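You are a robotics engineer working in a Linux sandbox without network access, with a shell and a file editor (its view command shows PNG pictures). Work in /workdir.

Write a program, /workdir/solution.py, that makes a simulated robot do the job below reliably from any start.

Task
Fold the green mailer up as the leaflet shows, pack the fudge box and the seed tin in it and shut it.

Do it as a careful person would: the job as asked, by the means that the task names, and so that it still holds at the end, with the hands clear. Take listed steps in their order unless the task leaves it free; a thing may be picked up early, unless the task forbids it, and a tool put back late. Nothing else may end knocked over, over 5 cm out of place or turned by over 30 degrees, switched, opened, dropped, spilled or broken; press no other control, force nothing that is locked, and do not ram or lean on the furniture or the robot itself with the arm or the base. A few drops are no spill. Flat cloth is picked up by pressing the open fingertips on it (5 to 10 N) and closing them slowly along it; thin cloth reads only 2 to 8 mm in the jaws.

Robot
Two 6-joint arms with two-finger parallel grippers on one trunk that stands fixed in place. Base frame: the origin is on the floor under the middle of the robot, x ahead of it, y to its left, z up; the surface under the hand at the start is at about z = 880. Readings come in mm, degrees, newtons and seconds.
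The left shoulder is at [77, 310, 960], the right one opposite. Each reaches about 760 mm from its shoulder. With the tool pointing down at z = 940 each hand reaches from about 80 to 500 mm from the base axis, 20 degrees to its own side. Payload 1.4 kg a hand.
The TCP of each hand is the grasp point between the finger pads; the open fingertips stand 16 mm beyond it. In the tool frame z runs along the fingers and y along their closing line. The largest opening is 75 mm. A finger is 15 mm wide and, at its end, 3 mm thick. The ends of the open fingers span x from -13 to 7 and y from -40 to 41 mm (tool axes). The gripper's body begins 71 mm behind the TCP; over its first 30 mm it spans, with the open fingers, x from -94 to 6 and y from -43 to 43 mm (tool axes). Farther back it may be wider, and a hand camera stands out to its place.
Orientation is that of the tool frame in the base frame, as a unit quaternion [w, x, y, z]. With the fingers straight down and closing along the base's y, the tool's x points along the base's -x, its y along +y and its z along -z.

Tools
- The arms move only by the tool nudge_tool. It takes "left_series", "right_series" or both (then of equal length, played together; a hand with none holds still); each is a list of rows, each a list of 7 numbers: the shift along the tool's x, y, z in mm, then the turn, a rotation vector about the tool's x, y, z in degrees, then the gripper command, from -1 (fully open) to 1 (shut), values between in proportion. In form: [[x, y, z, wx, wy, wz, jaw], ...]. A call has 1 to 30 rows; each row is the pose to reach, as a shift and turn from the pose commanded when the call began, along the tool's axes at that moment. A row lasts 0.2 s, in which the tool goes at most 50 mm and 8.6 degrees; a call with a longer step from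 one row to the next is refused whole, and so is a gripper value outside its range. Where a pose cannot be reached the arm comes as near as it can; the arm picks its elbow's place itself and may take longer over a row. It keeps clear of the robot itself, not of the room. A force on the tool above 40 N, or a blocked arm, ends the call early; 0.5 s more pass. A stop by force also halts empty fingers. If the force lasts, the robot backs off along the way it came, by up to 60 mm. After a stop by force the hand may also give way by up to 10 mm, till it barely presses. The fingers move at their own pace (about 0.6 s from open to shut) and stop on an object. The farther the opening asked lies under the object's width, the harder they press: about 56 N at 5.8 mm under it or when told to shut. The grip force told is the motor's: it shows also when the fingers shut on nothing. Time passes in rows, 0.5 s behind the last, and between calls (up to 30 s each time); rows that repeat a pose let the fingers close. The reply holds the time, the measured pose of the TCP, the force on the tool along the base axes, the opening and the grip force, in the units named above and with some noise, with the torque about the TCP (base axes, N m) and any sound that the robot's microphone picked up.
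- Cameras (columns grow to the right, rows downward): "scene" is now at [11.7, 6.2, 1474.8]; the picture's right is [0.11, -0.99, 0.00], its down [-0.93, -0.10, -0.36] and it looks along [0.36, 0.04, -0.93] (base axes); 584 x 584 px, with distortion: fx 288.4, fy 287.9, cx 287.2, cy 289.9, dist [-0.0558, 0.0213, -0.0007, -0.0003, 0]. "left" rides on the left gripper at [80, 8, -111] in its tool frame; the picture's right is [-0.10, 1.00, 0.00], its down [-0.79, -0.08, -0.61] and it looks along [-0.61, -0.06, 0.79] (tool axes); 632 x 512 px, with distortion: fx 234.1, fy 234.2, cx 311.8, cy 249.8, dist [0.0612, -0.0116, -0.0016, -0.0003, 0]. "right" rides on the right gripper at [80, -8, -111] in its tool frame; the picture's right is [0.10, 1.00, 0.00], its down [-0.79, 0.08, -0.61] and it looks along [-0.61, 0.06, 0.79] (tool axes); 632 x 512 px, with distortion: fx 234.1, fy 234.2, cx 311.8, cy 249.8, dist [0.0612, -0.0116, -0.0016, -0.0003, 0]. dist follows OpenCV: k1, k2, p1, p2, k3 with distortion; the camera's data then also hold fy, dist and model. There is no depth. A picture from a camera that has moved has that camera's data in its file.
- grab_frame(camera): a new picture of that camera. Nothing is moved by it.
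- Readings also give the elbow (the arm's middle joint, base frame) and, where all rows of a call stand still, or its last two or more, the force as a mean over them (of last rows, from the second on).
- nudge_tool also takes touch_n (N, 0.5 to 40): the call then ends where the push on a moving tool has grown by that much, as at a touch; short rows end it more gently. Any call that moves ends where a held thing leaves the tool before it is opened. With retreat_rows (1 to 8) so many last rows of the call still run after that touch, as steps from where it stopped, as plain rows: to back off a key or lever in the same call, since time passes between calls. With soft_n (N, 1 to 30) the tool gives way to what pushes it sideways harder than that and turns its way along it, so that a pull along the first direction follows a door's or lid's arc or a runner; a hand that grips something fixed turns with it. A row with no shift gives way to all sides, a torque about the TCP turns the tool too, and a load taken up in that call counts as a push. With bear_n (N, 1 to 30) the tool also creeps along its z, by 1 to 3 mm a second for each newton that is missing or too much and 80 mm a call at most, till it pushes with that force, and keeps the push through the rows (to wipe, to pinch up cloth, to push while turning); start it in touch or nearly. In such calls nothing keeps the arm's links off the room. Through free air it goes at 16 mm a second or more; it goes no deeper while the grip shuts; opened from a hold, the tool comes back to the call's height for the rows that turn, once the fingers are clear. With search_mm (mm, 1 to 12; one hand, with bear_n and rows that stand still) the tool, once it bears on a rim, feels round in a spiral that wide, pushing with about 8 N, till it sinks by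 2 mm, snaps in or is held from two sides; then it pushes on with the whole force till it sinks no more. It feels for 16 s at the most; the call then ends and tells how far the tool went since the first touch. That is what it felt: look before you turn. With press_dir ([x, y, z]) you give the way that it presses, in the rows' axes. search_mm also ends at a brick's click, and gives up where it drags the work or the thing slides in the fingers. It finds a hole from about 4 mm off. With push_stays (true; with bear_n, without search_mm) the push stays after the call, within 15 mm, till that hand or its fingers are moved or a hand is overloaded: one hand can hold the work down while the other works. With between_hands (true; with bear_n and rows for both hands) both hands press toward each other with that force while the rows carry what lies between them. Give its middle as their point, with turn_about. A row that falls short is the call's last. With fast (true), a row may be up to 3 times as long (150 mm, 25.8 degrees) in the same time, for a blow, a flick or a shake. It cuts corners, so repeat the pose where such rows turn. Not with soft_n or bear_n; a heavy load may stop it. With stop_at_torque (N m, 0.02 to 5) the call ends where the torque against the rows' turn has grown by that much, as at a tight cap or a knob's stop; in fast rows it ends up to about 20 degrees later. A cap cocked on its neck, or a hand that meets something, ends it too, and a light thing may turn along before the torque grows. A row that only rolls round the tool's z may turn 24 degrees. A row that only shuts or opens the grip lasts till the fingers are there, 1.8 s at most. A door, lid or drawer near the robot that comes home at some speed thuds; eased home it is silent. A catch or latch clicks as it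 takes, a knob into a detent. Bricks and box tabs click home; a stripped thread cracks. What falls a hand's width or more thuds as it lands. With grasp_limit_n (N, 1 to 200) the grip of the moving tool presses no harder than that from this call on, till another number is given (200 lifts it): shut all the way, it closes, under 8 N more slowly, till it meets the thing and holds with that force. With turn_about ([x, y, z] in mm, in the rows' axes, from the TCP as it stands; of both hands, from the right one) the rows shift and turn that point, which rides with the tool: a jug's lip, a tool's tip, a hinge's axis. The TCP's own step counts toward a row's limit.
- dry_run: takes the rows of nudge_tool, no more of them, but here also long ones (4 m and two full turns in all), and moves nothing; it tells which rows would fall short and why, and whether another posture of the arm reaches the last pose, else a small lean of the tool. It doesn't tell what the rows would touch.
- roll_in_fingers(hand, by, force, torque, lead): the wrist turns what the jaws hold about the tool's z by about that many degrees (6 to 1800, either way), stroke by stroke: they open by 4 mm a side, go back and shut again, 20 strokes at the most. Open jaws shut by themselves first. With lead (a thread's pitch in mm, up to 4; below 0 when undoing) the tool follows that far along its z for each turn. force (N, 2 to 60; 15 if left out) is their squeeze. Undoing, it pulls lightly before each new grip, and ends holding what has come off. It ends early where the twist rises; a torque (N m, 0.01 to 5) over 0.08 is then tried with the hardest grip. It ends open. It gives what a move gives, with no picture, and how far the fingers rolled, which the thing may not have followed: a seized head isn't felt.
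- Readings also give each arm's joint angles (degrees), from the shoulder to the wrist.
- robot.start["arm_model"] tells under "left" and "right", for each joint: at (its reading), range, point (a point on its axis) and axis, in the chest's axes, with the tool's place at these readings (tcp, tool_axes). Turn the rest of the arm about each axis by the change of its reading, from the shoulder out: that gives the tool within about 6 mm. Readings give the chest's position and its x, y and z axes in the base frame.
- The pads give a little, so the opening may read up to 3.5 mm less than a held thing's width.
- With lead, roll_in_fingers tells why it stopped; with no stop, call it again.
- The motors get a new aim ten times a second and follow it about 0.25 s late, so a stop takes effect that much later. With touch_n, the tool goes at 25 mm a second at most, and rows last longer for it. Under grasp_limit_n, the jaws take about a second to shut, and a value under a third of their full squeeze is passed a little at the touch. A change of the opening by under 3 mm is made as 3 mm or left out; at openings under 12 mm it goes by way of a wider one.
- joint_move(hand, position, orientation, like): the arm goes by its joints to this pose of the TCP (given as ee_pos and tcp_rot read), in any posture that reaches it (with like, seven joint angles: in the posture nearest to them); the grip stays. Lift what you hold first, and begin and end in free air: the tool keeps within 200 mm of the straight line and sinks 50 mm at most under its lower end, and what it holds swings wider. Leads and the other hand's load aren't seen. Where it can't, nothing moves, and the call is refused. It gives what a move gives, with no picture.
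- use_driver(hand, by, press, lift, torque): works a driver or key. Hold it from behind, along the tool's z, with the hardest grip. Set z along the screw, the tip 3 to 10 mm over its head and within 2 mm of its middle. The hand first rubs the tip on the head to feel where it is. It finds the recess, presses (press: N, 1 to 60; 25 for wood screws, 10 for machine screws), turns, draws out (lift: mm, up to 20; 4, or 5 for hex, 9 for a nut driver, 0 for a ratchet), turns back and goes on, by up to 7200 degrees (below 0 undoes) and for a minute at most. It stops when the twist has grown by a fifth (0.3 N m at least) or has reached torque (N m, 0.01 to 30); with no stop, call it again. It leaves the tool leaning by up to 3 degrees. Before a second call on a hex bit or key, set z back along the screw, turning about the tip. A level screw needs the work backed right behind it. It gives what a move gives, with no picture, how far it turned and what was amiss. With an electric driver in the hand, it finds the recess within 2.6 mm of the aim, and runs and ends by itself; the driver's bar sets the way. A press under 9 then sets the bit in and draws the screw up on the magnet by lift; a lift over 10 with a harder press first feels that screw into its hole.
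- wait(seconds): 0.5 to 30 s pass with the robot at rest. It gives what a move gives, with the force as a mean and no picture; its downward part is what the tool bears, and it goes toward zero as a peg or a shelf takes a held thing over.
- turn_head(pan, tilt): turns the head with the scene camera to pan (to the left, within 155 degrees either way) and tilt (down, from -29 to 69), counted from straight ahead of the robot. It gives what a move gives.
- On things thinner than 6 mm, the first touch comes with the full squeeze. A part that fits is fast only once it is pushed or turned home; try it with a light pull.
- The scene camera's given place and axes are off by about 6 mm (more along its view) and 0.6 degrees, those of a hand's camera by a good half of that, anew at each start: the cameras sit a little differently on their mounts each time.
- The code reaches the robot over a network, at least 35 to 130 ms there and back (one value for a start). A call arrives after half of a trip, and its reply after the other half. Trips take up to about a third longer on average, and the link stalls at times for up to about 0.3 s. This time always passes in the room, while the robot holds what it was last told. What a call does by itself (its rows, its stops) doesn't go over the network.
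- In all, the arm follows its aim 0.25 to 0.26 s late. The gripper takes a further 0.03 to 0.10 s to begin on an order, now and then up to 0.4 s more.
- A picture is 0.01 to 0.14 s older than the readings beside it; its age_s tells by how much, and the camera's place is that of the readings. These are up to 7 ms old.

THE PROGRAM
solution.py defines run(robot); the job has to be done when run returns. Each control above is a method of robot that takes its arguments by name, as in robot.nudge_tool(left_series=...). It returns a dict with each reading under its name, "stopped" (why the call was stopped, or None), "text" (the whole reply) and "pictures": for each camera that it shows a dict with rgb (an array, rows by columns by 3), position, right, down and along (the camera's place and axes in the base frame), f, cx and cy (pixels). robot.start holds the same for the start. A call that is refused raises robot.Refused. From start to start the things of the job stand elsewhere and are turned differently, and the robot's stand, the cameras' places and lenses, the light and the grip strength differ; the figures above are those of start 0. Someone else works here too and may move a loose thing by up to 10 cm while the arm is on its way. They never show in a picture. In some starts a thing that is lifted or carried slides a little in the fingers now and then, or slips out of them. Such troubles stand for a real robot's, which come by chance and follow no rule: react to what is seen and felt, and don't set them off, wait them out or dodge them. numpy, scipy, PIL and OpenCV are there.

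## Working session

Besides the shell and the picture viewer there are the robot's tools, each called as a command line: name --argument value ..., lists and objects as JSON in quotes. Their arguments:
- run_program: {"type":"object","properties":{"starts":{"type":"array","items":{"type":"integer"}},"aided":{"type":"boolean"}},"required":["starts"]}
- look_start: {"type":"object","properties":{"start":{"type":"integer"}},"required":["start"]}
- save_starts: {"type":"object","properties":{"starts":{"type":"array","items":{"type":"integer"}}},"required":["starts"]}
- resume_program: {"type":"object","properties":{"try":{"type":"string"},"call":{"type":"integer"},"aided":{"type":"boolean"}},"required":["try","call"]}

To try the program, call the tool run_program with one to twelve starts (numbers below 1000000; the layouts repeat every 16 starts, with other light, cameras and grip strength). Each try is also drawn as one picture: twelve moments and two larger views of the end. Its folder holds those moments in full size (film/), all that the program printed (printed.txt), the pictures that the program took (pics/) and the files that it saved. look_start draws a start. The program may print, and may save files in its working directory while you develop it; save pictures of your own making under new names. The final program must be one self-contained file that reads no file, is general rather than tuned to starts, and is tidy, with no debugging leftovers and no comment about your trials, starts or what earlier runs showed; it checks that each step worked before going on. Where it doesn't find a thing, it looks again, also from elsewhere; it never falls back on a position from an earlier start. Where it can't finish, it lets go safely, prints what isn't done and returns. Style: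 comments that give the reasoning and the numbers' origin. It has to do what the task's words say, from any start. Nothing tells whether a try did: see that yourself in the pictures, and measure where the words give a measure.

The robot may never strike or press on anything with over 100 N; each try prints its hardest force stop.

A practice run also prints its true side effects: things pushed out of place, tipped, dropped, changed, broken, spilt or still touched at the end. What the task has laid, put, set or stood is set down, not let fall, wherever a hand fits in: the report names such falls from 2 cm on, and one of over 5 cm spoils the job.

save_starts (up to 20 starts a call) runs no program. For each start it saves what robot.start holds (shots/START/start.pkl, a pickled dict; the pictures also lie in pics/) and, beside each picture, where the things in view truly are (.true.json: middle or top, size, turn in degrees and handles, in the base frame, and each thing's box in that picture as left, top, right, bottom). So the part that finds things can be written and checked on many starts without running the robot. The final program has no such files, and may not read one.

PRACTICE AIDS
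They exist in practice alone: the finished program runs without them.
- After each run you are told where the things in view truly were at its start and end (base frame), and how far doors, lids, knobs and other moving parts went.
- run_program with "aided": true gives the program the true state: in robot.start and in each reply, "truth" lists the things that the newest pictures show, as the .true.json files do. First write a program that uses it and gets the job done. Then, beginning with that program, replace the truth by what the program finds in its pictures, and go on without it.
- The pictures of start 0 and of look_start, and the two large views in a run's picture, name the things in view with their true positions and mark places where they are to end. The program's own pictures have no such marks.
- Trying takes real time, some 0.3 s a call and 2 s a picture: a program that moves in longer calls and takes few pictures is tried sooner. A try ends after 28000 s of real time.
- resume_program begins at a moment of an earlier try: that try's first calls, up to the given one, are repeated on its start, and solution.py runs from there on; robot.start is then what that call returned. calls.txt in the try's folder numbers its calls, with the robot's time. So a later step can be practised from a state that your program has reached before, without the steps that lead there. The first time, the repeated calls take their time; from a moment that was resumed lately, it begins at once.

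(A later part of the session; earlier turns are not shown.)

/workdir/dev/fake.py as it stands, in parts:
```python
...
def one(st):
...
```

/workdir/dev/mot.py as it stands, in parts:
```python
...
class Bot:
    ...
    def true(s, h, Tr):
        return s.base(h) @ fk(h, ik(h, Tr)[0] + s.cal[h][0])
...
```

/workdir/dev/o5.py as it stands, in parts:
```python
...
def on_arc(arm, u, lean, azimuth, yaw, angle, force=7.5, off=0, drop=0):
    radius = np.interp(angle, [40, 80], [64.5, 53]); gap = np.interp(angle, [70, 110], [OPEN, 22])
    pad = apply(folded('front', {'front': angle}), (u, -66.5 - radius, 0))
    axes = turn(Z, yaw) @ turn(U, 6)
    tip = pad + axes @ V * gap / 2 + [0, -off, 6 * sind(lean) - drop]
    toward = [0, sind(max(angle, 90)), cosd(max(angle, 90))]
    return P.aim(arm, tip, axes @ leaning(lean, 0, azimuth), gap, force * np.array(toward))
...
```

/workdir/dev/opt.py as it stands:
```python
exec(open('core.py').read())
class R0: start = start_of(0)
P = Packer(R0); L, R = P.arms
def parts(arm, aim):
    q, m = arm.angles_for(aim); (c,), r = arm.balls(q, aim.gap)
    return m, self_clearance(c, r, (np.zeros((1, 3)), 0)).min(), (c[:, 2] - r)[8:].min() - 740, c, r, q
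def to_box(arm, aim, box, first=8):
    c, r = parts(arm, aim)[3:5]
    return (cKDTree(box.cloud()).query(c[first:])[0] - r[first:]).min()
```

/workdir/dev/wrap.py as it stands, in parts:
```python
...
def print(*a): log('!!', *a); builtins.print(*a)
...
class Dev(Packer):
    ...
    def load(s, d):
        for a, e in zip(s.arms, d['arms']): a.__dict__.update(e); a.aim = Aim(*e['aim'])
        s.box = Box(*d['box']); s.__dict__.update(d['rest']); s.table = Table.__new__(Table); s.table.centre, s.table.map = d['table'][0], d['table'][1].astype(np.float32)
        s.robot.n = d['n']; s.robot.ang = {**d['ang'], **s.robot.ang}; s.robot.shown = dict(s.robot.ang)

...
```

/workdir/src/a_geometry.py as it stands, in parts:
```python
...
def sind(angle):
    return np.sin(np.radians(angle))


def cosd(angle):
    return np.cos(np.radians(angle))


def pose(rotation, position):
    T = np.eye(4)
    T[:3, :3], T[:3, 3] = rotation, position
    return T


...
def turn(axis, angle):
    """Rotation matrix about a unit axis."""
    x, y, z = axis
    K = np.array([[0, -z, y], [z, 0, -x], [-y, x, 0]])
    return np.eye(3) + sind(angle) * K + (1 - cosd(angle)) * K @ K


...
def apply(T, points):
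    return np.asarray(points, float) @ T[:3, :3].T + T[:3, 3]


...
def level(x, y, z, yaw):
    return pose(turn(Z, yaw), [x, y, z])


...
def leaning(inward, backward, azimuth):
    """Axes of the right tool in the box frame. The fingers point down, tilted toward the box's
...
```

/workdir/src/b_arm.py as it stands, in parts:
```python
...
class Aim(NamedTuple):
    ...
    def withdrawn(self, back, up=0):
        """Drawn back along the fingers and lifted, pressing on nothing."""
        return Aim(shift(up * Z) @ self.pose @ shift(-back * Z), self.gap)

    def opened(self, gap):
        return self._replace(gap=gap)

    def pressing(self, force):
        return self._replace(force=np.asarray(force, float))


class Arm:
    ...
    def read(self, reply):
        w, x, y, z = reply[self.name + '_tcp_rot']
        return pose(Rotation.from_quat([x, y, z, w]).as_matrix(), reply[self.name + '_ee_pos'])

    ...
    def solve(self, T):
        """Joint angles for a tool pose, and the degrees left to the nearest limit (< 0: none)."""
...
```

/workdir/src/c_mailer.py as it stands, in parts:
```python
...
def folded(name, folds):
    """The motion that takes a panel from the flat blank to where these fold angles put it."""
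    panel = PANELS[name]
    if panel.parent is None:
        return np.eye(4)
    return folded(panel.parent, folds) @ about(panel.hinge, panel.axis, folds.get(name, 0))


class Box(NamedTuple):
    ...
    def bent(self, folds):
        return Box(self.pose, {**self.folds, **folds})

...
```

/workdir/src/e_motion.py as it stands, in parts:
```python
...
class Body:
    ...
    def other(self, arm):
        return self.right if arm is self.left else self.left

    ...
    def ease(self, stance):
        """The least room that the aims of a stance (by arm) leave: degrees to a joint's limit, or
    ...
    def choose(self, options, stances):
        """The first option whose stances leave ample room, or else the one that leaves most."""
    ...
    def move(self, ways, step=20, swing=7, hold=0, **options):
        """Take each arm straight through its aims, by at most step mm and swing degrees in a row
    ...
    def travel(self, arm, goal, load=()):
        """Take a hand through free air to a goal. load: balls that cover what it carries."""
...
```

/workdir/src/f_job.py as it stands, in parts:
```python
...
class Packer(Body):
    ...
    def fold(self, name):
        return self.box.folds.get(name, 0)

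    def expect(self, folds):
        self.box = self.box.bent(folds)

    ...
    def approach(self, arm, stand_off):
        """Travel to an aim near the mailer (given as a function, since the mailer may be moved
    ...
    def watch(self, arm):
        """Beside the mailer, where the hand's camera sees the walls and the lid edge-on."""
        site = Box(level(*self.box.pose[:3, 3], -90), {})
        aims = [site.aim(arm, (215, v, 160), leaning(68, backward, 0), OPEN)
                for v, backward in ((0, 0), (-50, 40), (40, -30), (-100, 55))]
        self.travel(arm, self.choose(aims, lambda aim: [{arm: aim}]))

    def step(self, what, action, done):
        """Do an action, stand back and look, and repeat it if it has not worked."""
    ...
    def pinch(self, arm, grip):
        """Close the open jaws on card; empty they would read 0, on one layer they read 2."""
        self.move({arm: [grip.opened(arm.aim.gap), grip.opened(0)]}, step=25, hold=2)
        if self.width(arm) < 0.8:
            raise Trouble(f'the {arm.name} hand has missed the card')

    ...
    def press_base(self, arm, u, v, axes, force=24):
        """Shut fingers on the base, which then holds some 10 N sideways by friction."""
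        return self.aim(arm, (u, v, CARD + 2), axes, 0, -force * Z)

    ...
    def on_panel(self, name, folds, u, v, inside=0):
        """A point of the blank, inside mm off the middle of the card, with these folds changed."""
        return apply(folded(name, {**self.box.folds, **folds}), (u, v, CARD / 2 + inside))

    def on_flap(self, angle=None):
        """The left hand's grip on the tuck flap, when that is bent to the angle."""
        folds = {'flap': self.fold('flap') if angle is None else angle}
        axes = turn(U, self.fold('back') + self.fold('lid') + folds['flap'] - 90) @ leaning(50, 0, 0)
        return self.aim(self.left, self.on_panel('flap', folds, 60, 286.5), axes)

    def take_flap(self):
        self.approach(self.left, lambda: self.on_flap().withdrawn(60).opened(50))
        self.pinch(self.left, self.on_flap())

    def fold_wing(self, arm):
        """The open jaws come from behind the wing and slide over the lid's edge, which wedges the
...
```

```bash
cd /workdir/dev; export OMP_NUM_THREADS=1 OPENBLAS_NUM_THREADS=1; cat > o7.py <<'E'
exec(open('opt.py').read())
sites = [level(x, y, 740, a) for x, y, a in ((385,55,-90), (385,65,-87), (375,45,-93))]
F = {'front': 89.5, 'back': 89.5, 'lid': 2}
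for s in ('left', 'right'): F.update({f'{s} front ear': 90, f'{s} back ear': 90, f'{s} outer wall': 90, f'{s} wall top': 81, f'{s} inner wall': 99})
for arm in (L, R):
  for lean, az in product((20, 35, 50, 65, 80, 95, 110), (0, 180)):
    out = []
    for ang in (0, 30, 60, 80, 100, 116):
        w = []
        for S in sites:
            P.box = Box(S, F); axes = turn(U, 91.5 + ang - 90) @ turn(V, lean) @ leaning(0, 0, az)
            aim = P.aim(arm, P.on_panel('flap', {'flap': ang}, 60, 286.5), axes); p = parts(arm, aim); w.append(p[:3])
        out.append(np.min(w, 0)[:2].round().astype(int))
    print(arm.name, lean, az, *out, p[5].round())
E
python3 o7.py
```

```text
left 20 0 [ 14 240] [ 13 192] [17 98] [ 8 12] [-45 -34] [-66   3] [  21.   69.  147. -151.   86.   82.]
left 20 180 [ 12 241] [ 53 193] [ 28 108] [13 12] [-41 -46] [-62  -3] [  41.   71.  141. -149.  104. -106.]
left 35 0 [ 19 227] [ 18 193] [22 94] [ 7 23] [-37  -8] [-58  16] [  11.   63.  145. -143.   63.   86.]
left 35 180 [ 21 244] [ 47 193] [22 98] [8 9] [-44 -45] [-63  -3] [  30.   70.  146. -149.   80. -102.]
left 50 0 [ 22 217] [ 23 193] [ 25 101] [10 49] [-26  30] [-47  46] [   5.   57.  140. -133.   42.   89.]
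left 50 180 [ 28 241] [ 43 193] [20 90] [ 4 11] [-41 -31] [-60   0] [  19.   66.  148. -145.   55.  -99.]
left 65 0 [ 23 211] [ 22 185] [ 22 119] [14 86] [-16  75] [-35  86] [   2.   52.  132. -123.   24.   91.]
left 65 180 [ 23 234] [ 26 192] [22 89] [ 5 26] [-33  -2] [-51  17] [  10.   61.  145. -138.   31.  -96.]
left 80 0 [  8 201] [  7 179] [  7 138] [  7 108] [ -5 102] [-26 116] [   2.   51.  122. -114.    9.   94.]
left 80 180 [  8 225] [  8 178] [ 9 97] [ 8 54] [-21  38] [-41  49] [   4.   55.  139. -129.   11.  -93.]
left 95 0 [-77 150] [-91 162] [-81 157] [-62 138] [-45 135] [-30 145] [  3.  63.  63. 118.   5. -90.]
left 95 180 [-77 169] [-91 172] [-63 151] [-41 141] [-25 146] [-13 142] [  2.  54.  94. 101.   6.  84.]
left 110 0 [-74 148] [-85 161] [-92 170] [-84 173] [-67 174] [-43 180] [  6.  75.  34. 131.  17. -86.]
left 110 180 [-76 164] [-88 171] [-66 172] [-51 169] [-35 175] [-20 169] [  2.  58.  79. 108.  21.  88.]
right 20 0 [ -2 229] [ -3 183] [  7 102] [15 17] [-32 -28] [-54   5] [  42.   66.  139. -142.  111.   70.]
right 20 180 [ -6 195] [ 55 186] [ 45 103] [25 19] [-24 -39] [-47 -10] [  56.   69.  125. -135.  123. -117.]
right 35 0 [ -1 218] [  2 184] [12 91] [10 24] [-28  -7] [-47  14] [  32.   61.  142. -135.   88.   75.]
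right 35 180 [ 22 228] [ 59 185] [ 35 101] [16 13] [-26 -37] [-46  -8] [  49.   66.  136. -134.  103. -111.]
right 50 0 [ -2 208] [  3 172] [14 90] [ 9 45] [-20  26] [-37  38] [  24.   54.  142. -125.   65.   77.]
right 50 180 [ 40 232] [ 53 185] [29 88] [ 9 14] [-27 -25] [-44   0] [  40.   62.  142. -132.   81. -108.]
right 65 0 [ -9 198] [  0 154] [ 13 102] [10 77] [-10  67] [-23  75] [  18.   48.  137. -111.   45.   77.]
right 65 180 [ 29 226] [ 39 170] [27 80] [ 5 24] [-22  -2] [-37  13] [  31.   57.  144. -125.   57. -107.]
right 80 0 [-33 155] [-12 139] [  9 126] [13 99] [ 3 92] [ -5 107] [ 15.  43. 129. -93.  27.  72.]
right 80 180 [ 17 194] [ 22 140] [23 80] [ 4 48] [-13  34] [-23  41] [  23.   49.  143. -111.   35. -110.]
right 95 0 [-48 125] [-51 136] [-16 146] [  7 128] [  7 126] [  8 137] [ 15.  39. 118. -58.  13.  54.]
right 95 180 [  1 141] [ -3 115] [-2 91] [ 0 82] [ 4 80] [-9 83] [  17.   40.  138.  -80.   16. -124.]
right 110 0 [-45 128] [-51 144] [-59 151] [-79 155] [-44 164] [ -1 171] [ 16.  47.  78.  51.   8. -21.]
right 110 180 [-44 138] [-60 146] [-82 154] [-85 160] [-25 165] [-36 160] [ 15.  38. 106.  38.   8. 154.]
```

```bash
cd /workdir; for f in e30 e31 e32 e33; do echo "--- $f"; cut -c1-300 dev/old/$f.py; done; for d in $(ls -d runs/03[89]* runs/04[0-2]*); do echo $d; dev/lg $d | cut -c1-220 | tail -n +2 | head -30; done
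```

```text
--- e30

def run(robot):
    b = Bot(robot); M = mailer(b); A = b.at('left'); B = b.at('right')
    b.go(left=[back(A, 30), M @ pose(np.eye(3), [0, -40, 0]) @ inv(M) @ back(A, 70)], step=20); b.say('left out', M)
    travel(b, 'left', PARK['left']); M = mailer(b); N = flat_pose(385, 55, -90, 740); B = N @ inv(M) @ B
    b.go(right=[lift(B, 3), B], step=15, hold=1); b.say('moved', N)
    b.go(right=[(B, J(35))] * 3 + [back(B, 45)], step=20); b.say('right out', N)
    travel(b, 'right', PARK['right']); b.snap('scene'); b.say('parked', N, []); M = mailer(b)
    pack(b, 'right', M, 'fudge box', -34)
    pack(b, 'right', mailer(b), 'seed tin', 38)
    travel(b, 'right', PARK['right']); b.snap('scene'); b.say('parked', M, [])
--- e31

def run(robot):
    b = Bot(robot); M = mailer(b)
    pack(b, 'right', M, 'fudge box', -34)
    pack(b, 'right', mailer(b), 'seed tin', 38)
    travel(b, 'right', PARK['right']); b.snap('scene'); b.say('parked', M, [])
--- e32

def run(robot):
    b = Bot(robot); M = mailer(b); L = Side('left', M); R = Side('right', M)
    pinch_flap(b, 'left', M); fork(b, 'right', M); b.snap('scene')
    A = b.aim('left'); b.go(left=[(A, J(40))] * 2 + [back(A, 55)], step=25); b.say('flap free', M)
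    M = mailer(b); L = Side('left', M); o = (55, 10, 0)
    travel(b, 'left', (L(onflap(45, 0, -25, 42, 7), o), 1))
    b.go(left=[L(onflap(45, 0, f, 42, 7), o) for f in range(0, 146, 18)], step=16, hold=3); b.say('flap', M); b.snap('scene')
    b.go(left=[L(onflap(45, 0, f, 42, 7), o) for f in (120, 95, 70)] + [L(onflap(90, 0, 50, 42, 7), o)], step=16, hold=3); b.say('flap off', M); b.snap('scene')
    B = b.aim('right'); b.go(right=[(B, J(62))] * 3 + [R(onlid(110, 62, 8), FORK['right']), R(onlid(150, 62, 0), FORK['right'])], step=16, hold=2); b.say('wing off', M)
    b.snap('scene'); b.say('seen', M, [])
--- e33

def run(robot):
    b = Bot(robot); M = mailer(b); o = (10, 30, 180); ob = (-50, -20, -100)
    S = P('right', M, [65, 71, 40], ob)
    travel(b, 'right', (P('right', M, [100, 90, 70], ob), 1)); b.go(right=[P('right', M, [65, 82, 40], ob), S]); b.say('backstop', M, ['right'])
    G = lambda l, f, off=4, F=0: P('left', M, onflap(45, l, f, 38, off), o, F * (onflap(0, l, f, 0, 0) - onflap(0, l, f, 0, 1)))
    travel(b, 'left', (G(0, 61, 30), 1))
    for l, f, F in ((0, 61, 0), (30, 72, 1), (52, 95, 3), (60, 106, 4), (68, 108, 4), (73, 104, 3)):
        b.go(left=[G(l, f, 4, F)] if l != 30 else [G(15, 65), G(l, f, 4, F)], right=[P('right', M, [65, 71, 40], ob, [0, -F * .8, 0])], step=12); b.say(f'close {l} {f}', M)
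        if l in (52, 68): b.snap('scene'); b.say('seen', M, [])
runs/038_start0
[251 365.1] at item r:[ 461.7 -231.4  755.9] d[ 3.3  3.4 -1.9] F[0 0 1] w74.6 M[385, 58, 741] -91.0 0 BW=89.2 FW=89.0 LLW=88.9
   wanted [ 465. -228.  754.]
[252 367.7] gripped r:[ 462.7 -230.3  755.5] d[ 2.3  2.3 -1.5] F[-2  0  1] w49.1 M[385, 58, 741] -91.0 0 BW=89.2 FW=89.0 LLW=88.9
8.1
[257 374.3] set r:[-31.2  -0.4   8.5] d[-2.8  2.4 -0.5] F[1 0 4] w49.1 M[385, 58, 741] -91.0 0 BW=89.2 FW=89.0 LLW=88.9
[260 377.6] packed r:[-32.5  -7.5  73.6] d[-1.5  0.1  3.1] F[-1  0 -3] w63.1 M[385, 58, 741] -91.0 0 BW=89.2 FW=89.1 LLW=88.9
[-31.    1.5  13. ] -2.0 0
[263 382.7] at item r:[ 562.5 -230.8  756.9] d[ 2.5  4.8 -2.9] F[3 0 1] w75.0 M[385, 58, 741] -91.0 0 BW=89.2 LLW=88.9
   wanted [ 565. -226.  754.]
[264 385.8] gripped r:[ 563.4 -230.1  756.6] d[ 1.6  4.1 -2.6] F[-2  0  2] w51.7 M[385, 58, 741] -91.0 0 BW=89.2 LLW=88.9
11.3
[269 392.0] set r:[39.7  1.1  8.9] d[-1.7  0.9 -0.9] F[ 1 -1  5] w51.7 M[385, 58, 741] -91.0 0 BW=89.2 FW=89.1
[272 394.9] packed r:[38.9 -8.4 74.4] d[-0.9  1.   2.2] F[-1  1 -2] w62.7 M[385, 58, 741] -91.0 0 BW=89.2 FW=89.1
[38.9  3.7 12. ] -1.0 0
[274 398.2] parked M[385, 58, 741] -91.0 0 LLW=88.9
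runs/039_start0
[276 403.4] flap pinched l:[-60.4  68.8 218.7] d[0.4 1.6 2.7] F[ 1 -1  0] w2.0 M[385, 58, 742] -91.0 0 BW=89.4 FW=89.2 LLW=88.9
[278 407.9] wing 90 r:[106.   68.  126.8] d[-6.  -7.3  1.8] F[ 3  6 -2] w63.2 M[382, 62, 742] -92.0 0 BW=89.9 LLW=88.9 RLW=83.1
[279 409.1] wing 135 r:[ 71.7  59.1 126. ] d[-3.7  1.6  2.6] F[ 3 -4  1] w63.6 M[381, 62, 742] -92.0 0 BW=89.9 FW=89.3 LLW=88.9 RLW=130.8
[280 410.5] wing flat r:[ 70.6  60.7 126.7] d[-2.6  6.   1.7] F[ 6 -3 -1] w6.5 M[382, 65, 742] -94.0 0 BW=90.4 FW=89.4 LLW=88.9 RLW=172.0 TF=2.1
[282 412.4] flap free l:[-102.2   70.2  256.1] d[0.1 0.1 0.6] F[ 2 -6 -1] w40.3 r:[ 69.3  60.9 126.8] d[-1.3  5.8  1.7] F[ 1 -3  0] w4.9 M[389, 75, 742] -101.0 0 BW=90.0 FW=89.4 LLW=88.9 RLW=172.0
[284 417.1] flap l:[-42.3  36.4 183.3] d[ -2.7   2.7 -16.2] F[-3 -6 10] w0.0 r:[ 77.8  77.1 125.7] d[-5.  -0.2  2.8] F[5 0 1] w4.9 M[391, 74, 752] -104.0 9 BW=89.1 LLW=93.6 L=7.7 RLW=172.0 TF=115.2
[286 420.2] flap off l:[-89.6  42.9 229.8] d[-0.4 -0.1 -0.6] F[ 1 -6  0] w0.0 r:[ 76.   74.4 126.5] d[-3.2  2.4  2. ] F[ 1 -1  0] w4.9 M[397, 75, 742] -104.0 0 BW=89.0 FW=89.4 LLW=89.0 RLW=172.0 TF=61.6
[288 423.5] wing off l:[-89.7  43.  229.8] d[-0.3 -0.2 -0.6] F[ 3 -3 -1] w0.0 r:[155.3  92.9 128.3] d[-2.   0.2  0.1] F[-1  1 -2] w61.5 M[398, 75, 741] -103.0 0 BW=89.1 LLW=89.0 RLW=103.1 TF=61.5
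[289 423.5] seen M[398, 75, 741] -103.0 0 BW=89.1 LLW=89.0 RLW=103.1 TF=61.5
runs/040_start0
[291 428.1] backstop r:[68.1 71.9 39.6] d[-3.1 -0.9  0.4] F[-2  7 -3] w0.0 M[396, 76, 741] -104.0 0 BW=89.6 FW=89.5 LLW=88.9 RLW=103.0 TF=61.5
[293 433.7] close 0 61 l:[ 45.4  38.  217.5] d[-0.4  1.   1.4] F[3 5 2] w0.0 r:[67.9 71.4 39.2] d[-2.9 -0.4  0.8] F[ 0  4 -1] w0.0 M[395, 76, 741] -104.0 0 BW=89.7 FW=89.5 LLW=88.9 RLW=103.0 TF=61.5
[294 435.9] close 30 72 l:[ 44.6 -32.7 176.1] d[ 0.1 -2.1 -0.8] F[-1 -2 -1] w0.0 r:[67.6 70.3 39. ] d[-2.5 -1.4  1.3] F[-2  4 -3] w0.0 M[395, 76, 741] -104.0 0 BW=91.1 FW=89.5 LLW=88.9 RLW=102.9 TF=62.6
[295 437.6] close 52 95 l:[ 46.1 -54.7 121.5] d[-0.7  0.3 -0.7] F[0 0 2] w0.0 r:[68.5 67.1 38.7] d[-3.  -2.2  2.1] F[-1  4  0] w0.0 M[393, 77, 741] -105.0 0 BW=91.1 FW=89.5 LLW=88.9 RLW=102.9 TF=61.6
[296 437.6] seen M[393, 77, 741] -105.0 0 BW=91.1 FW=89.5 LLW=88.9 RLW=102.9 TF=61.6
[297 438.8] close 60 106 l:[ 47.5 -49.9 103.5] d[-1.2  0.9 -0.2] F[0 0 2] w0.0 r:[68.2 65.9 40.1] d[-2.5 -3.   1. ] F[-1  2  0] w0.0 M[393, 77, 741] -105.0 0 BW=91.1 FW=89.5 LLW=88.9 RLW=102.9 TF=61.6
[298 439.8] close 68 108 l:[ 48.1 -49.6  85.9] d[-1.3  0.5  0.9] F[1 1 2] w0.0 r:[68.2 65.8 40.1] d[-2.6 -2.9  1. ] F[0 2 0] w0.0 M[393, 77, 741] -105.0 0 BW=91.1 FW=89.5 LLW=88.9 RLW=102.9 TF=61.6
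[299 439.8] seen M[393, 77, 741] -105.0 0 BW=91.1 FW=89.5 LLW=88.9 RLW=102.9 TF=61.6
[300 440.9] close 73 104 l:[ 47.4 -55.3  74.4] d[-1.   0.5 -0. ] F[-2 -1  1] w0.0 r:[68.2 66.4 40.3] d[-2.7 -1.5  0.5] F[ 1 -3  1] w0.0 M[393, 77, 741] -105.0 0 BW=91.1 FW=89.5 RLW=102.9 TF=61.6
runs/041_start0
[292 430.7] hooked l:[  1.   43.9 176.2] d[-1.   1.7  1.9] F[1 7 1] w74.8 M[398, 75, 741] -103.0 0 BW=89.1 FW=89.5 LLW=89.0 RLW=103.1 TF=61.5
[293 432.5] lid 30 l:[  1.8 -10.1 156.3] d[-1.8 -8.   0.1] F[0 6 0] w75.0 M[370, 81, 742] -103.0 0 BW=91.2 FW=89.5 LLW=88.9 L=6.7 RLW=102.8 TF=61.2
   near l 4 rack/flap:-12@3 rack/lid:-1@3 body/flap:3@3
[294 433.9] lid 56 l:[  1.7 -27.4 127.4] d[ -1.7 -12.9  -5.3] F[ 0 -2 10] w70.4 M[354, 84, 741] -103.0 0 BW=91.2 FW=89.5 LLW=88.8 L=10.9 RLW=102.7 TF=72.2
   near l 4 rack/flap:-9@3 rack/lid:1@2
   >> ['stopped in row 4 (left hand): the held thing left the tool; the commanded pose is now the measured one']
[295 435.6] squeeze 85 l:[  3.8 -11.7 127.5] d[0. 0. 0.] F[0 2 3] w58.1 M[354, 83, 741] -102.0 0 BW=91.2 FW=89.5 LLW=88.8 L=10.6 RLW=102.7 TF=85.5
   near l 5 rack/flap:-10@4 rack/lid:1@2
[296 437.2] squeeze 108 l:[  3.1 -13.1 120.4] d[ -3.1 -18.4 -16. ] F[-2 -3 16] w55.8 M[354, 83, 742] -102.0 0 BW=91.1 FW=89.5 LLW=88.8 L=16.9 RLW=102.7 TF=94.8
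   near l 2 rack/flap:-5@1
[298 438.2] lid 66 l:[  3.7 -10.1 118.4] d[ -3.7 -24.8 -24.6] F[ 0 -3 17] w55.8 M[354, 82, 742] -102.0 0 BW=90.2 FW=89.5 LLW=88.8 L=21.4 RLW=102.7 TF=99.7
   near l 3 rack/flap:-5@2
[299 439.4] lid 73 l:[  4.2 -24.1  99.1] d[ -4.2 -13.4 -18. ] F[-1 -4 10] w55.4 M[357, 82, 756] -101.0 13 BW=89.7 FW=89.5 LLW=88.8 L=52.8 RLW=102.7 TF=85.6
runs/042_start0cat: runs/042_start0/log.txt: No such file or directory
```

```bash
cd /workdir/dev; export OMP_NUM_THREADS=1 OPENBLAS_NUM_THREADS=1; cat > o8.py <<'E'
exec(open('opt.py').read())
S = [(310,138),(329,183),(355,130),(335,200),(390,150),(466,216),(484,166),(385,55),(367,2)]
for arm in (L, R):
  print(arm.name, S)
  for u, z, lean, v, bk in [(215,160,68,0,0),(215,160,68,40,-30),(215,160,68,-50,40),(215,160,60,0,0),(215,160,60,60,0),(170,170,55,30,0),(170,170,55,60,20),(170,170,45,60,0),(215,160,55,-60,45),(215,160,45,-60,45)]:
    print((u,z,lean,v,bk), [int(min(parts(arm, Box(level(*s, 740, -90), {}).aim(arm, (u, v, z), leaning(lean, bk, 0), OPEN))[:2])) for s in S])
E
python3 o8.py
```

```text
left [(310, 138), (329, 183), (355, 130), (335, 200), (390, 150), (466, 216), (484, 166), (385, 55), (367, 2)]
(215, 160, 68, 0, 0) [-6, -16, -9, -20, -17, -45, -42, 3, 17]
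(215, 160, 68, 40, -30) [-20, -32, -26, -39, -49, -67, -59, -18, -5]
(215, 160, 68, -50, 40) [-2, -2, 7, -5, 3, -15, -1, 23, 19]
(215, 160, 60, 0, 0) [0, -9, -2, -13, -9, -39, -35, 10, 23]
(215, 160, 60, 60, 0) [-4, -16, -8, -21, -19, -51, -41, 5, 19]
(170, 170, 55, 30, 0) [7, -1, 6, -5, 0, -33, -28, 19, 33]
(170, 170, 55, 60, 20) [20, 10, 22, 6, 16, -20, 0, 32, 30]
(170, 170, 45, 60, 0) [11, 3, 10, 0, 2, -25, -21, 20, 31]
(215, 160, 55, -60, 45) [-18, 3, 25, 12, 29, 20, 28, 28, 16]
(215, 160, 45, -60, 45) [-21, 0, 23, 12, 34, 33, 34, 23, 11]
right [(310, 138), (329, 183), (355, 130), (335, 200), (390, 150), (466, 216), (484, 166), (385, 55), (367, 2)]
(215, 160, 68, 0, 0) [5, -11, 12, -16, 5, -9, 5, 21, 18]
(215, 160, 68, 40, -30) [19, 12, 20, 5, 19, 12, 8, 2, -5]
(215, 160, 68, -50, 40) [-16, -24, -10, -26, -13, -20, -12, 20, 19]
(215, 160, 60, 0, 0) [8, -5, 14, -9, 9, -3, 9, 28, 24]
(215, 160, 60, 60, 0) [12, 0, 16, -4, 12, 0, 11, 28, 20]
(170, 170, 55, 30, 0) [-2, -11, 3, -13, 0, -6, 2, 25, 33]
(170, 170, 55, 60, 20) [-7, -14, -3, -16, -5, -10, -3, 14, 29]
(170, 170, 45, 60, 0) [1, -5, 6, -7, 4, -1, 6, 22, 32]
(215, 160, 55, -60, 45) [-17, -20, -8, -21, -9, -13, -6, 10, 16]
(215, 160, 45, -60, 45) [-19, -19, -7, -20, -7, -10, -3, 8, 11]
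```

```bash
cd /workdir/dev; export OMP_NUM_THREADS=1 OPENBLAS_NUM_THREADS=1; cat > o8.py <<'E'
exec(open('opt.py').read())
S = [(310,138),(329,183),(355,130),(335,200),(390,150),(466,216),(484,166),(385,55),(367,2)]
for arm in (L, R):
  print(arm.name, S)
  for u, z, lean, v, bk, az in [(170,220,42,20,0,180),(170,200,45,20,0,180),(170,200,45,-10,20,180),(170,200,45,50,-20,180),(190,200,50,20,0,180),(190,200,50,-10,25,180),(190,200,50,50,-25,180), (190,200,50,20,0,160),(190,200,50,20,0,200)]:
    print((u,z,lean,v,bk,az), [int(min(parts(arm, Box(level(*s, 740, -90), {}).aim(arm, (u, v, z), leaning(lean, bk, az), OPEN))[:2])) for s in S])
E
python3 o8.py
```

```text
left [(310, 138), (329, 183), (355, 130), (335, 200), (390, 150), (466, 216), (484, 166), (385, 55), (367, 2)]
(170, 220, 42, 20, 0, 180) [0, -6, 1, -8, -3, -34, -29, 12, 21]
(170, 200, 45, 20, 0, 180) [0, -7, 3, -10, -1, -34, -20, 15, 26]
(170, 200, 45, -10, 20, 180) [-3, -12, 6, -15, 4, -2, 8, 30, 45]
(170, 200, 45, 50, -20, 180) [-14, -22, -18, -25, -30, -50, -50, -13, -3]
(190, 200, 50, 20, 0, 180) [-10, -16, -4, -18, -8, -38, -33, 10, 22]
(190, 200, 50, -10, 25, 180) [-15, -23, -4, -25, -4, -9, 2, 23, 40]
(190, 200, 50, 50, -25, 180) [-22, -32, -28, -36, -48, -64, -62, -24, -12]
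(190, 200, 50, 20, 0, 160) [-32, -37, -26, -39, -26, -39, -26, -7, 6]
(190, 200, 50, 20, 0, 200) [-4, -11, -3, -14, -9, -37, -32, 9, 21]
right [(310, 138), (329, 183), (355, 130), (335, 200), (390, 150), (466, 216), (484, 166), (385, 55), (367, 2)]
(170, 220, 42, 20, 0, 180) [44, 46, 39, 46, 37, 7, 8, 28, 22]
(170, 200, 45, 20, 0, 180) [50, 52, 47, 53, 44, 19, 19, 34, 27]
(170, 200, 45, -10, 20, 180) [43, 52, 50, 55, 59, 63, 58, 51, 46]
(170, 200, 45, 50, -20, 180) [24, 25, 15, 25, 7, -40, -42, 0, -2]
(190, 200, 50, 20, 0, 180) [44, 46, 42, 47, 42, 33, 30, 33, 23]
(190, 200, 50, -10, 25, 180) [35, 43, 42, 46, 50, 60, 54, 45, 41]
(190, 200, 50, 50, -25, 180) [20, 23, 10, 23, 3, -38, -43, -7, -11]
(190, 200, 50, 20, 0, 160) [44, 47, 41, 48, 42, 42, 37, 21, 7]
(190, 200, 50, 20, 0, 200) [43, 45, 41, 46, 42, 25, 21, 31, 22]
```

```bash
cd /workdir/dev; export OMP_NUM_THREADS=1 OPENBLAS_NUM_THREADS=1; cat > o8.py <<'E'
exec(open('opt.py').read())
S = [(310,138),(329,183),(355,130),(335,200),(390,150),(466,216),(484,166),(385,55),(367,2)]
for arm in (L, R):
  print(arm.name, S); res = []
  for o in product((58, 45, 35), (0, 15, 30, 45), range(-60, 240, 30)):
    ax = leaning(*o)
    m = [int(min(parts(arm, Box(level(*s, 740, -90), {}).aim(arm, np.array([0, 30, 50]) - 220 * ax[:, 2], ax, OPEN))[:2])) for s in S]
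    res.append((o, m))
  for o, m in sorted(res, key=lambda r: -np.minimum(r[1], 15).sum() + r[0][1] / 2 - r[0][0])[:12]: print(o, m)
E
python3 o8.py
```

```text
left [(310, 138), (329, 183), (355, 130), (335, 200), (390, 150), (466, 216), (484, 166), (385, 55), (367, 2)]
(45, 30, -60) [25, 20, 35, 18, 34, 24, 35, 40, 33]
(45, 30, -30) [21, 21, 35, 19, 35, 25, 37, 36, 29]
(45, 30, 0) [16, 21, 35, 19, 35, 27, 38, 31, 15]
(45, 30, 210) [15, 16, 34, 14, 34, 26, 38, 39, 34]
(35, 15, 0) [20, 16, 25, 14, 24, 13, 20, 27, 14]
(35, 15, -30) [21, 16, 25, 14, 23, 10, 17, 37, 44]
(35, 15, 210) [20, 15, 25, 13, 22, 11, 17, 35, 41]
(58, 30, 0) [14, 11, 24, 8, 21, 5, 18, 28, 29]
(35, 30, -60) [29, 26, 39, 24, 40, 35, 43, 40, 37]
(35, 30, -30) [28, 25, 38, 24, 41, 36, 44, 36, 32]
(35, 30, 210) [29, 24, 39, 22, 41, 37, 45, 42, 42]
(35, 15, -60) [21, 16, 24, 14, 22, 8, 15, 35, 43]
right [(310, 138), (329, 183), (355, 130), (335, 200), (390, 150), (466, 216), (484, 166), (385, 55), (367, 2)]
(58, 0, -60) [32, 35, 31, 36, 31, 34, 30, 29, 27]
(58, 0, -30) [32, 22, 31, 18, 31, 25, 31, 29, 28]
(58, 0, 180) [36, 39, 34, 40, 34, 36, 33, 30, 22]
(58, 0, 210) [35, 38, 33, 39, 33, 36, 31, 29, 27]
(58, 15, -60) [34, 40, 36, 42, 37, 40, 36, 30, 29]
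(58, 15, 180) [32, 39, 41, 42, 42, 45, 40, 33, 30]
(58, 15, 210) [36, 43, 40, 46, 40, 43, 39, 32, 29]
(58, 15, -30) [23, 14, 28, 12, 25, 18, 27, 30, 29]
(45, 0, -30) [27, 20, 32, 18, 30, 23, 20, 35, 28]
(58, 30, -60) [18, 25, 27, 28, 36, 43, 44, 34, 29]
(58, 30, 180) [19, 27, 25, 30, 34, 57, 50, 28, 28]
(58, 30, 150) [14, 23, 20, 26, 29, 49, 43, 23, 13]
```

```bash
cd /workdir/dev; export OMP_NUM_THREADS=1 OPENBLAS_NUM_THREADS=1; python3 - <<'E'
def sub(p, pairs):
    s=open(p).read()
    for a,b in pairs:
        if isinstance(a, tuple):
            i=s.index(a[0]); j=s.index(a[1], i); s=s[:i]+b+s[j:]
        else:
            assert s.count(a)==1, (a, s.count(a)); s=s.replace(a,b)
    open(p,'w').write(s)
open('ed.py','w').write('''def sub(p, *pairs):
    p = '/workdir/src/' + {'a': 'a_geometry', 'b': 'b_arm', 'c': 'c_mailer', 'd': 'd_vision', 'e': 'e_motion', 'f': 'f_job'}[p] + '.py' if len(p) == 1 else p
    s = open(p).read()
    for a, b in zip(pairs[::2], pairs[1::2]):
        if isinstance(a, tuple):
            assert s.count(a[0]) == 1, (a[0], s.count(a[0]))
            i = s.index(a[0]); j = s.index(a[1], i); s = s[:i] + b + s[j:]
        else:
            assert s.count(a) == 1, (a, s.count(a)); s = s.replace(a, b)
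    open(p, 'w').write(s)
''')
E
python3 - <<'E'
from ed import sub
sub('e', "rooms += [margin, (centres", "rooms += [margin - 5, (centres")
sub('d', "        self.map = cv2.distanceTransform", """        # The robot's shoulder plate hides what is nearer than x = 225. Nothing stands there.
        bare[:, :self.COUNT + int((225 - self.centre[0]) / self.CELL)] = 1
        self.map = cv2.distanceTransform""")
sub('f', ("    def watch(self, arm):", "    def step("), '''    def watch(self, arm):
        """Point the hand at the mailer from its side, where the camera sees walls and lid edge-on.
        Of the postures that do so, the nearest one is best."""
        site = Box(level(*self.box.pose[:3, 3], -90), {})
        postures = [leaning(*lean, azimuth) for lean in ((58, 0), (58, 30), (45, 30))
                    for azimuth in (0, -40, 190)]
        aims = [site.aim(arm, (0, 30, 50) - 235 * axes[:, 2], axes, OPEN) for axes in postures]
        aims.sort(key=lambda aim: abs(arm.solve(aim.pose)[0][5] - arm.solve(arm.aim.pose)[0][5]) // 60)
        self.travel(arm, self.choose(aims, lambda aim: [{arm: aim}]))

''',
("        def on_arc(arm, u, lean, azimuth, angle,", "        start = self.fold('front')"), '''        def on_arc(arm, u, lean, azimuth, yaw, angle, force=7.5, off=0, drop=0):
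            radius = np.interp(angle, [40, 80], [64.5, 53])
            gap = np.interp(angle, [70, 110], [OPEN, 22])
            pad = apply(folded('front', {'front': angle}), (u, -66.5 - radius, 0))
            # The finger's corner is lower than its middle; 6 degrees of pitch lift the other one.
            jaws = turn(Z, yaw) @ turn(U, 6)
            tip = pad + gap / 2 * jaws[:, 1] + [0, -off, 6 * sind(lean) - drop]
            toward = [0, sind(max(angle, 90)), cosd(max(angle, 90))]
            return self.aim(arm, tip, jaws @ leaning(lean, 0, azimuth), gap, force * np.array(toward))

        def hold(how, axes):
            # Nearly in line with the push, or that would spin the blank round the holding finger.
            return self.press_base(self.other(how[0]), 40 - how[1], 45, leaning(*axes))

        def stances(option):
            how = option[0]
            return [{how[0]: on_arc(*how, *at), self.other(how[0]): hold(*option)}
                    for at in ((155,), (0, 0, 6, 5), (60,), (100,), (130,))]

        folders = [(arm, u, lean, azimuth, yaw) for yaw, lean, u, azimuth, arm
                   in product((0, 25, -25), (28, 40), (40, 80), (180, 0), self.arms[::-1])]
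        how, axes = self.choose(product(folders, [(30, 5, -90), (30, -30, -135)]), stances)
        arm, holder = how[0], self.other(how[0])
        self.approach(holder, lambda: hold(how, axes).withdrawn(0, 45))
        press = hold(how, axes)
        self.move({holder: [press.withdrawn(0, 3), press]})
''',
("    def on_flap(self, angle=None):", "    def fold_wing("), '''    def take_flap(self):
        """The left hand holds the lid by the tuck flap."""
        def grip():
            tilt = self.fold('back') + self.fold('lid') + self.fold('flap') - 90
            return self.aim(self.left, self.on_panel('flap', {}, 60, 286.5),
                            turn(U, tilt) @ leaning(50, 0, 0))

        self.approach(self.left, lambda: grip().withdrawn(60).opened(50))
        self.pinch(self.left, grip())

    def fold_flap(self):
        """One left finger pushes the flap over, till the other comes down behind the lid and the
        jaws can squeeze the two together. The right hand, which holds the lid, bears the push."""
        left, right, held = self.left, self.right, self.right.aim

        def jaws(angle, gap, force=0, radius=45):
            tilt = turn(U, self.fold('back') + self.fold('lid') - 90)
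            finger = self.on_panel('flap', {'flap': angle}, 45, 261.5 + radius, -3)
            return self.aim(left, finger + gap / 2 * tilt[:, 1], tilt @ leaning(45, 0, 0), gap,
                            -force * (turn(U, angle) @ tilt)[:, 1])

        self.approach(left, lambda: jaws(-20, 55, radius=100))
        self.expect({'flap': 65})
        self.move({left: [jaws(-20, 55)]})
        for angle, gap in ((10, 55), (50, 55), (90, 55), (108, 50), (122, 40)):
            push = jaws(angle, gap, 5)
            self.move({left: [push], right: [held.pressing(-push.force * [1, 1, 0] * (angle < 90))]})
        self.move({left: [left.aim]}, hold=5)
        self.move({left: [jaws(105, 58), jaws(80, 58), jaws(55, 58), jaws(40, 58, radius=85)]})

''',
("        self.take_flap()\n        angles =", "        self.move({right: right_off}"), '''        self.fold_flap()
        self.expect({'right wing': 100})
''')
E
time python3 fake.py $(seq 0 15)
```

```text
#### 0 t=314 cpu=12
   site [355. 130.] -90
   site [390. 130.] -90
   site [385.  55.] -90
#### 1 t=314 cpu=12
   site [355. 130.] -90
   site [390. 150.] -90
   site [385.  65.] -90
#### 2 t=314 cpu=12
   site [355. 130.] -90
   site [390. 130.] -90
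   site [385.  55.] -90
#### 3 t=314 cpu=12
   site [325. 130.] -90
   raise_back:253 {'rplate': -6}
   travel:165<raise_back:267 {'rplate': -10}
   raise_back:268 {'rplate': -15}
   raise_back:273 {'rplate': -20}
   travel:165<raise_back:267 {'rplate': -10}
   raise_back:268 {'rplate': -14}
   raise_back:273 {'rplate': -20}
   travel:165<watch:54 {'rplate': -3}
   site [390. 130.] -90
   site [385.  55.] -90
#### 4 t=313 cpu=11
   site [355. 130.] -90
   site [390. 130.] -90
   site [385.  55.] -90
#### 5 t=314 cpu=12
   site [355. 130.] -90
   site [390. 130.] -90
   site [385.  55.] -90
   travel:165<pack:446 {'rplate': -40}
   pack:454 {'rplate': -50}
   pack:456 {'rplate': -17}
   pack:458 {'rplate': -36}
   travel:165<pack:460 {'rplate': -15}
#### 6 t=314 cpu=11
   site [355. 130.] -90
   site [390. 130.] -90
   site [385.  55.] -90
#### 7 t=316 cpu=11
   site [345. 160.] -85
   site [380. 130.] -90
   site [385.  55.] -90
#### 8 t=316 cpu=12
   site [325. 130.] -90
   raise_back:253 {'rplate': -5}
   travel:165<raise_back:267 {'rplate': -10}
   raise_back:268 {'rplate': -15}
   raise_back:273 {'rplate': -20}
   travel:165<raise_back:267 {'rplate': -10}
   raise_back:268 {'rplate': -14}
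   raise_back:273 {'rplate': -20}
   travel:165<watch:54 {'rplate': -3}
   site [370. 130.] -100
   travel:165<approach:35<raise_side:327 {'rplate': -40}
   raise_side:328<lock_right_side:376 {'rplate': -29}
   raise_side:330<lock_right_side:376 {'rplate': -13}
   raise_side:337<lock_right_side:376 {'rplate': -28}
   raise_side:338<lock_right_side:376 {'rplate': -10}
   roll_over:347<lock_right_side:383 {'rplate': -8}
   roll_over:349<lock_right_side:383 {'rplate': -3}
   roll_over:357<lock_right_side:383 {'rplate': -1}
   roll_over:359<lock_right_side:383 {'rplate': 0}
   release:179<lock_right_side:384 {'rplate': -2}
   travel:165<approach:35<hold_right_side:389 {'rplate': -3}
   pinch:138<hold_right_side:391<lock_left_side:396 {'rplate': -9}
   hold_right_side:392<lock_left_side:396 {'rplate': -2}
   raise_side:328<lock_left_side:399 {'rplate': -3}
   raise_side:337<lock_left_side:399 {'rplate': -3}
   raise_side:338<lock_left_side:399 {'rplate': -2}
   site [385.  85.] -90
#### 9 t=2 cpu=0
   FAILED Trouble('it is out of reach') ['raise_front:218', 'choose:96']
#### 10 t=314 cpu=12
   travel:165<approach:35<raise_front:224 {'rplate': 0}
   site [345. 140.] -90
   raise_back:273 {'rplate': 0}
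   raise_back:273 {'rplate': 0}
   site [390. 150.] -90
   site [385.  55.] -90
#### 11 t=314 cpu=12
   site [355. 130.] -90
   site [390. 130.] -90
   site [385.  55.] -90
#### 12 t=313 cpu=11
   site [355. 130.] -90
   site [390. 130.] -90
   site [385.  55.] -90
#### 13 t=314 cpu=11
   site [355. 150.] -90
   site [390. 150.] -90
   site [385.  55.] -90
#### 14 t=315 cpu=12
   site [355. 130.] -90
   site [390. 130.] -90
   site [385.  55.] -90
#### 15 t=315 cpu=12
   site [355. 130.] -90
   site [390. 130.] -90
   site [385.  55.] -90
real	1m33.486s
user	2m54.091s
sys	0m0.232s
```

```bash
cd /workdir/dev; export OMP_NUM_THREADS=1 OPENBLAS_NUM_THREADS=1; cat > o9.py <<'E'
exec(open('opt.py').read())
def things(st):
    tr = json.load(open(glob.glob(f'/workdir/shots/{st}/pics/*scene.true.json')[0])); tr = tr if isinstance(tr, list) else tr['things']; return {t['name']: t for t in tr}
for st in range(16):
    T = things(st)
    for n in GOODS:
        foot = level(*T[n]['centre'][:2], 749, T[n]['yaw']); out = []
        for tilt in (28, 14, 0, -14):
            w = []
            for a in (90, -90):
                g = Box(foot @ level(0, 0, 0, a), {}).aim(R, (0, 0, 5), leaning(0, tilt, -90), OPEN)
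                w.append(min(P.ease({R: x}) for x in (g, g.withdrawn(55, 30), g.withdrawn(0, 65))))
            out.append([int(x) for x in w])
        print(st, n, np.array(T[n]['centre'][:2]).astype(int), int(T[n]['yaw']), out)
print('place')
for tilt, yaw in product((28, 20), (0,)):
  for az in (-90, 90): print(tilt, az, [int(P.ease({R: Box(level(385, 55, 740, -90), {}).aim(R, (u, 2, z), leaning(0, tilt, az), 60)})) for u in (-34, 38) for z in (8, 88)])
print('press'); res = []
for o in product((20, 30, 45), (-15, 0, 10), range(-180, 180, 15)):
    w = []
    for S in (level(325, 130, 740, -90), level(355, 130, 740, -90), level(345, 190, 740, -85)):
        P.box = Box(S, {'front': 85, 'back': 80, 'lid': 8}); a = P.press_base(R, 45, -32, leaning(*o)); r1 = to_box(R, a, P.box, 4)
        P.box = Box(S, {'front': 85, 'back': 130, 'lid': 13}); b = P.press_base(R, 178, -32, leaning(*o)); r2 = min(to_box(R, b, P.box.bent({'back': x}), 8) for x in (90, 110, 130))
        w.append([min(P.ease({R: x}) for x in (a, a.withdrawn(0, 75))), r1, min(P.ease({R: x}) for x in (b, b.withdrawn(0, 75))), r2])
    res.append((o, np.min(w, 0)))
for o, w in sorted(res, key=lambda r: -r[1][:2].min())[:6]: print(o, w)
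for o, w in sorted(res, key=lambda r: -r[1][2:].min())[:6]: print(o, w)
E
python3 o9.py
```

```text
0 fudge box [ 465 -228] 94 [[5, 18], [14, 25], [23, 23], [25, 19]]
0 seed tin [ 565 -226] 87 [[-19, 8], [-12, 2], [3, -8], [8, -20]]
1 fudge box [ 481 -165] -50 [[-10, 33], [-1, 26], [6, 16], [11, 2]]
1 seed tin [ 401 -225] -57 [[-11, 32], [0, 36], [9, 29], [16, 20]]
2 fudge box [ 400 -291] 65 [[-16, 39], [-6, 38], [3, 30], [10, 19]]
2 seed tin [ 488 -338] 58 [[-15, 38], [-6, 29], [1, 18], [6, 2]]
3 fudge box [ 416 -285] 120 [[41, -17], [37, -7], [28, 2], [17, 8]]
3 seed tin [ 505 -240] 113 [[26, -3], [22, 5], [16, 13], [5, 18]]
4 fudge box [ 507 -293] 24 [[-49, 59], [-45, 36], [-41, 9], [-39, -27]]
4 seed tin [ 543 -386] 17 [[-48, 53], [-41, 26], [-37, -13], [-35, -54]]
5 fudge box [ 300 -295] 153 [[-39, -47], [-15, -41], [11, -32], [22, -25]]
5 seed tin [ 350 -209] 146 [[4, -28], [40, -18], [32, -8], [20, -1]]
6 fudge box [ 493 -295] -76 [[-1, 26], [7, 24], [15, 19], [21, 10]]
6 seed tin [ 395 -315] -83 [[0, 19], [10, 30], [20, 31], [28, 26]]
7 fudge box [591 -39] 18 [[-120, 3], [-74, -37], [-58, -81], [-57, -126]]
7 seed tin [ 616 -136] 11 [[-112, 11], [-66, -30], [-61, -73], [-60, -119]]
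8 fudge box [ 489 -235] -169 [[55, -65], [39, -64], [12, -64], [-24, -64]]
8 seed tin [ 476 -136] -176 [[61, -53], [37, -50], [9, -47], [-29, -45]]
9 fudge box [468 237] -25 [[-126, -95], [-112, -103], [-101, -113], [-94, -127]]
9 seed tin [421 148] -32 [[-55, -38], [-45, -40], [-40, -46], [-38, -56]]
10 fudge box [ 465 -172] -11 [[-45, 57], [-40, 38], [-35, 15], [-32, -19]]
10 seed tin [ 441 -269] -18 [[-50, 44], [-45, 43], [-41, 23], [-38, -1]]
11 fudge box [ 569 -320] -125 [[30, -40], [9, -16], [-15, -5], [-43, -1]]
11 seed tin [ 490 -259] -132 [[52, -33], [34, -26], [15, -20], [-18, -16]]
12 fudge box [ 514 -257] -104 [[28, -7], [23, 1], [13, 8], [0, 14]]
12 seed tin [ 419 -227] -111 [[47, -21], [38, -12], [27, -3], [13, 2]]
13 fudge box [ 380 -174] 16 [[-63, 18], [-62, 47], [-60, 27], [-59, 6]]
13 seed tin [ 402 -271] 9 [[-63, 33], [-63, 48], [-62, 27], [-61, 6]]
14 fudge box [ 516 -264] 18 [[-56, 61], [-54, 35], [-52, 5], [-50, -37]]
14 seed tin [ 542 -361] 11 [[-52, 57], [-49, 30], [-47, -11], [-45, -54]]
15 fudge box [ 601 -256] -129 [[18, -71], [-10, -36], [-41, -17], [-75, -14]]
15 seed tin [ 527 -189] -136 [[53, -42], [29, -37], [-8, -33], [-45, -31]]
place
28 -90 [45, 36, 46, 40]
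28 90 [-7, -7, -12, -12]
20 -90 [31, 21, 53, 39]
20 90 [-8, -8, -13, -13]
press
(20, 0, -90) [-2.  -3.  -3.5 27.4]
(30, 0, -105) [ 9.9 -3.1  7.9 34.4]
(20, 0, -60) [ 1.1 -3.2  0.2 37.7]
(20, 0, -180) [ 26.2  -3.4  44.1 -14.3]
(20, -15, 150) [ 10.5  -3.7  29.4 -13.4]
(20, 0, -150) [20.2 -3.9 43.9 -7.4]
(20, -15, -60) [ 12.7 -17.1  27.7  27.2]
(20, -15, -75) [  5.8 -15.   26.2  26.5]
(30, -15, -90) [ 17.1 -14.6  23.9  26.2]
(45, 0, -135) [16.7 -9.8 23.6 38.5]
(45, -15, -135) [ 13.7 -10.1  21.7  30.8]
(45, -15, -150) [14.3 -9.8 21.1 27. ]
```

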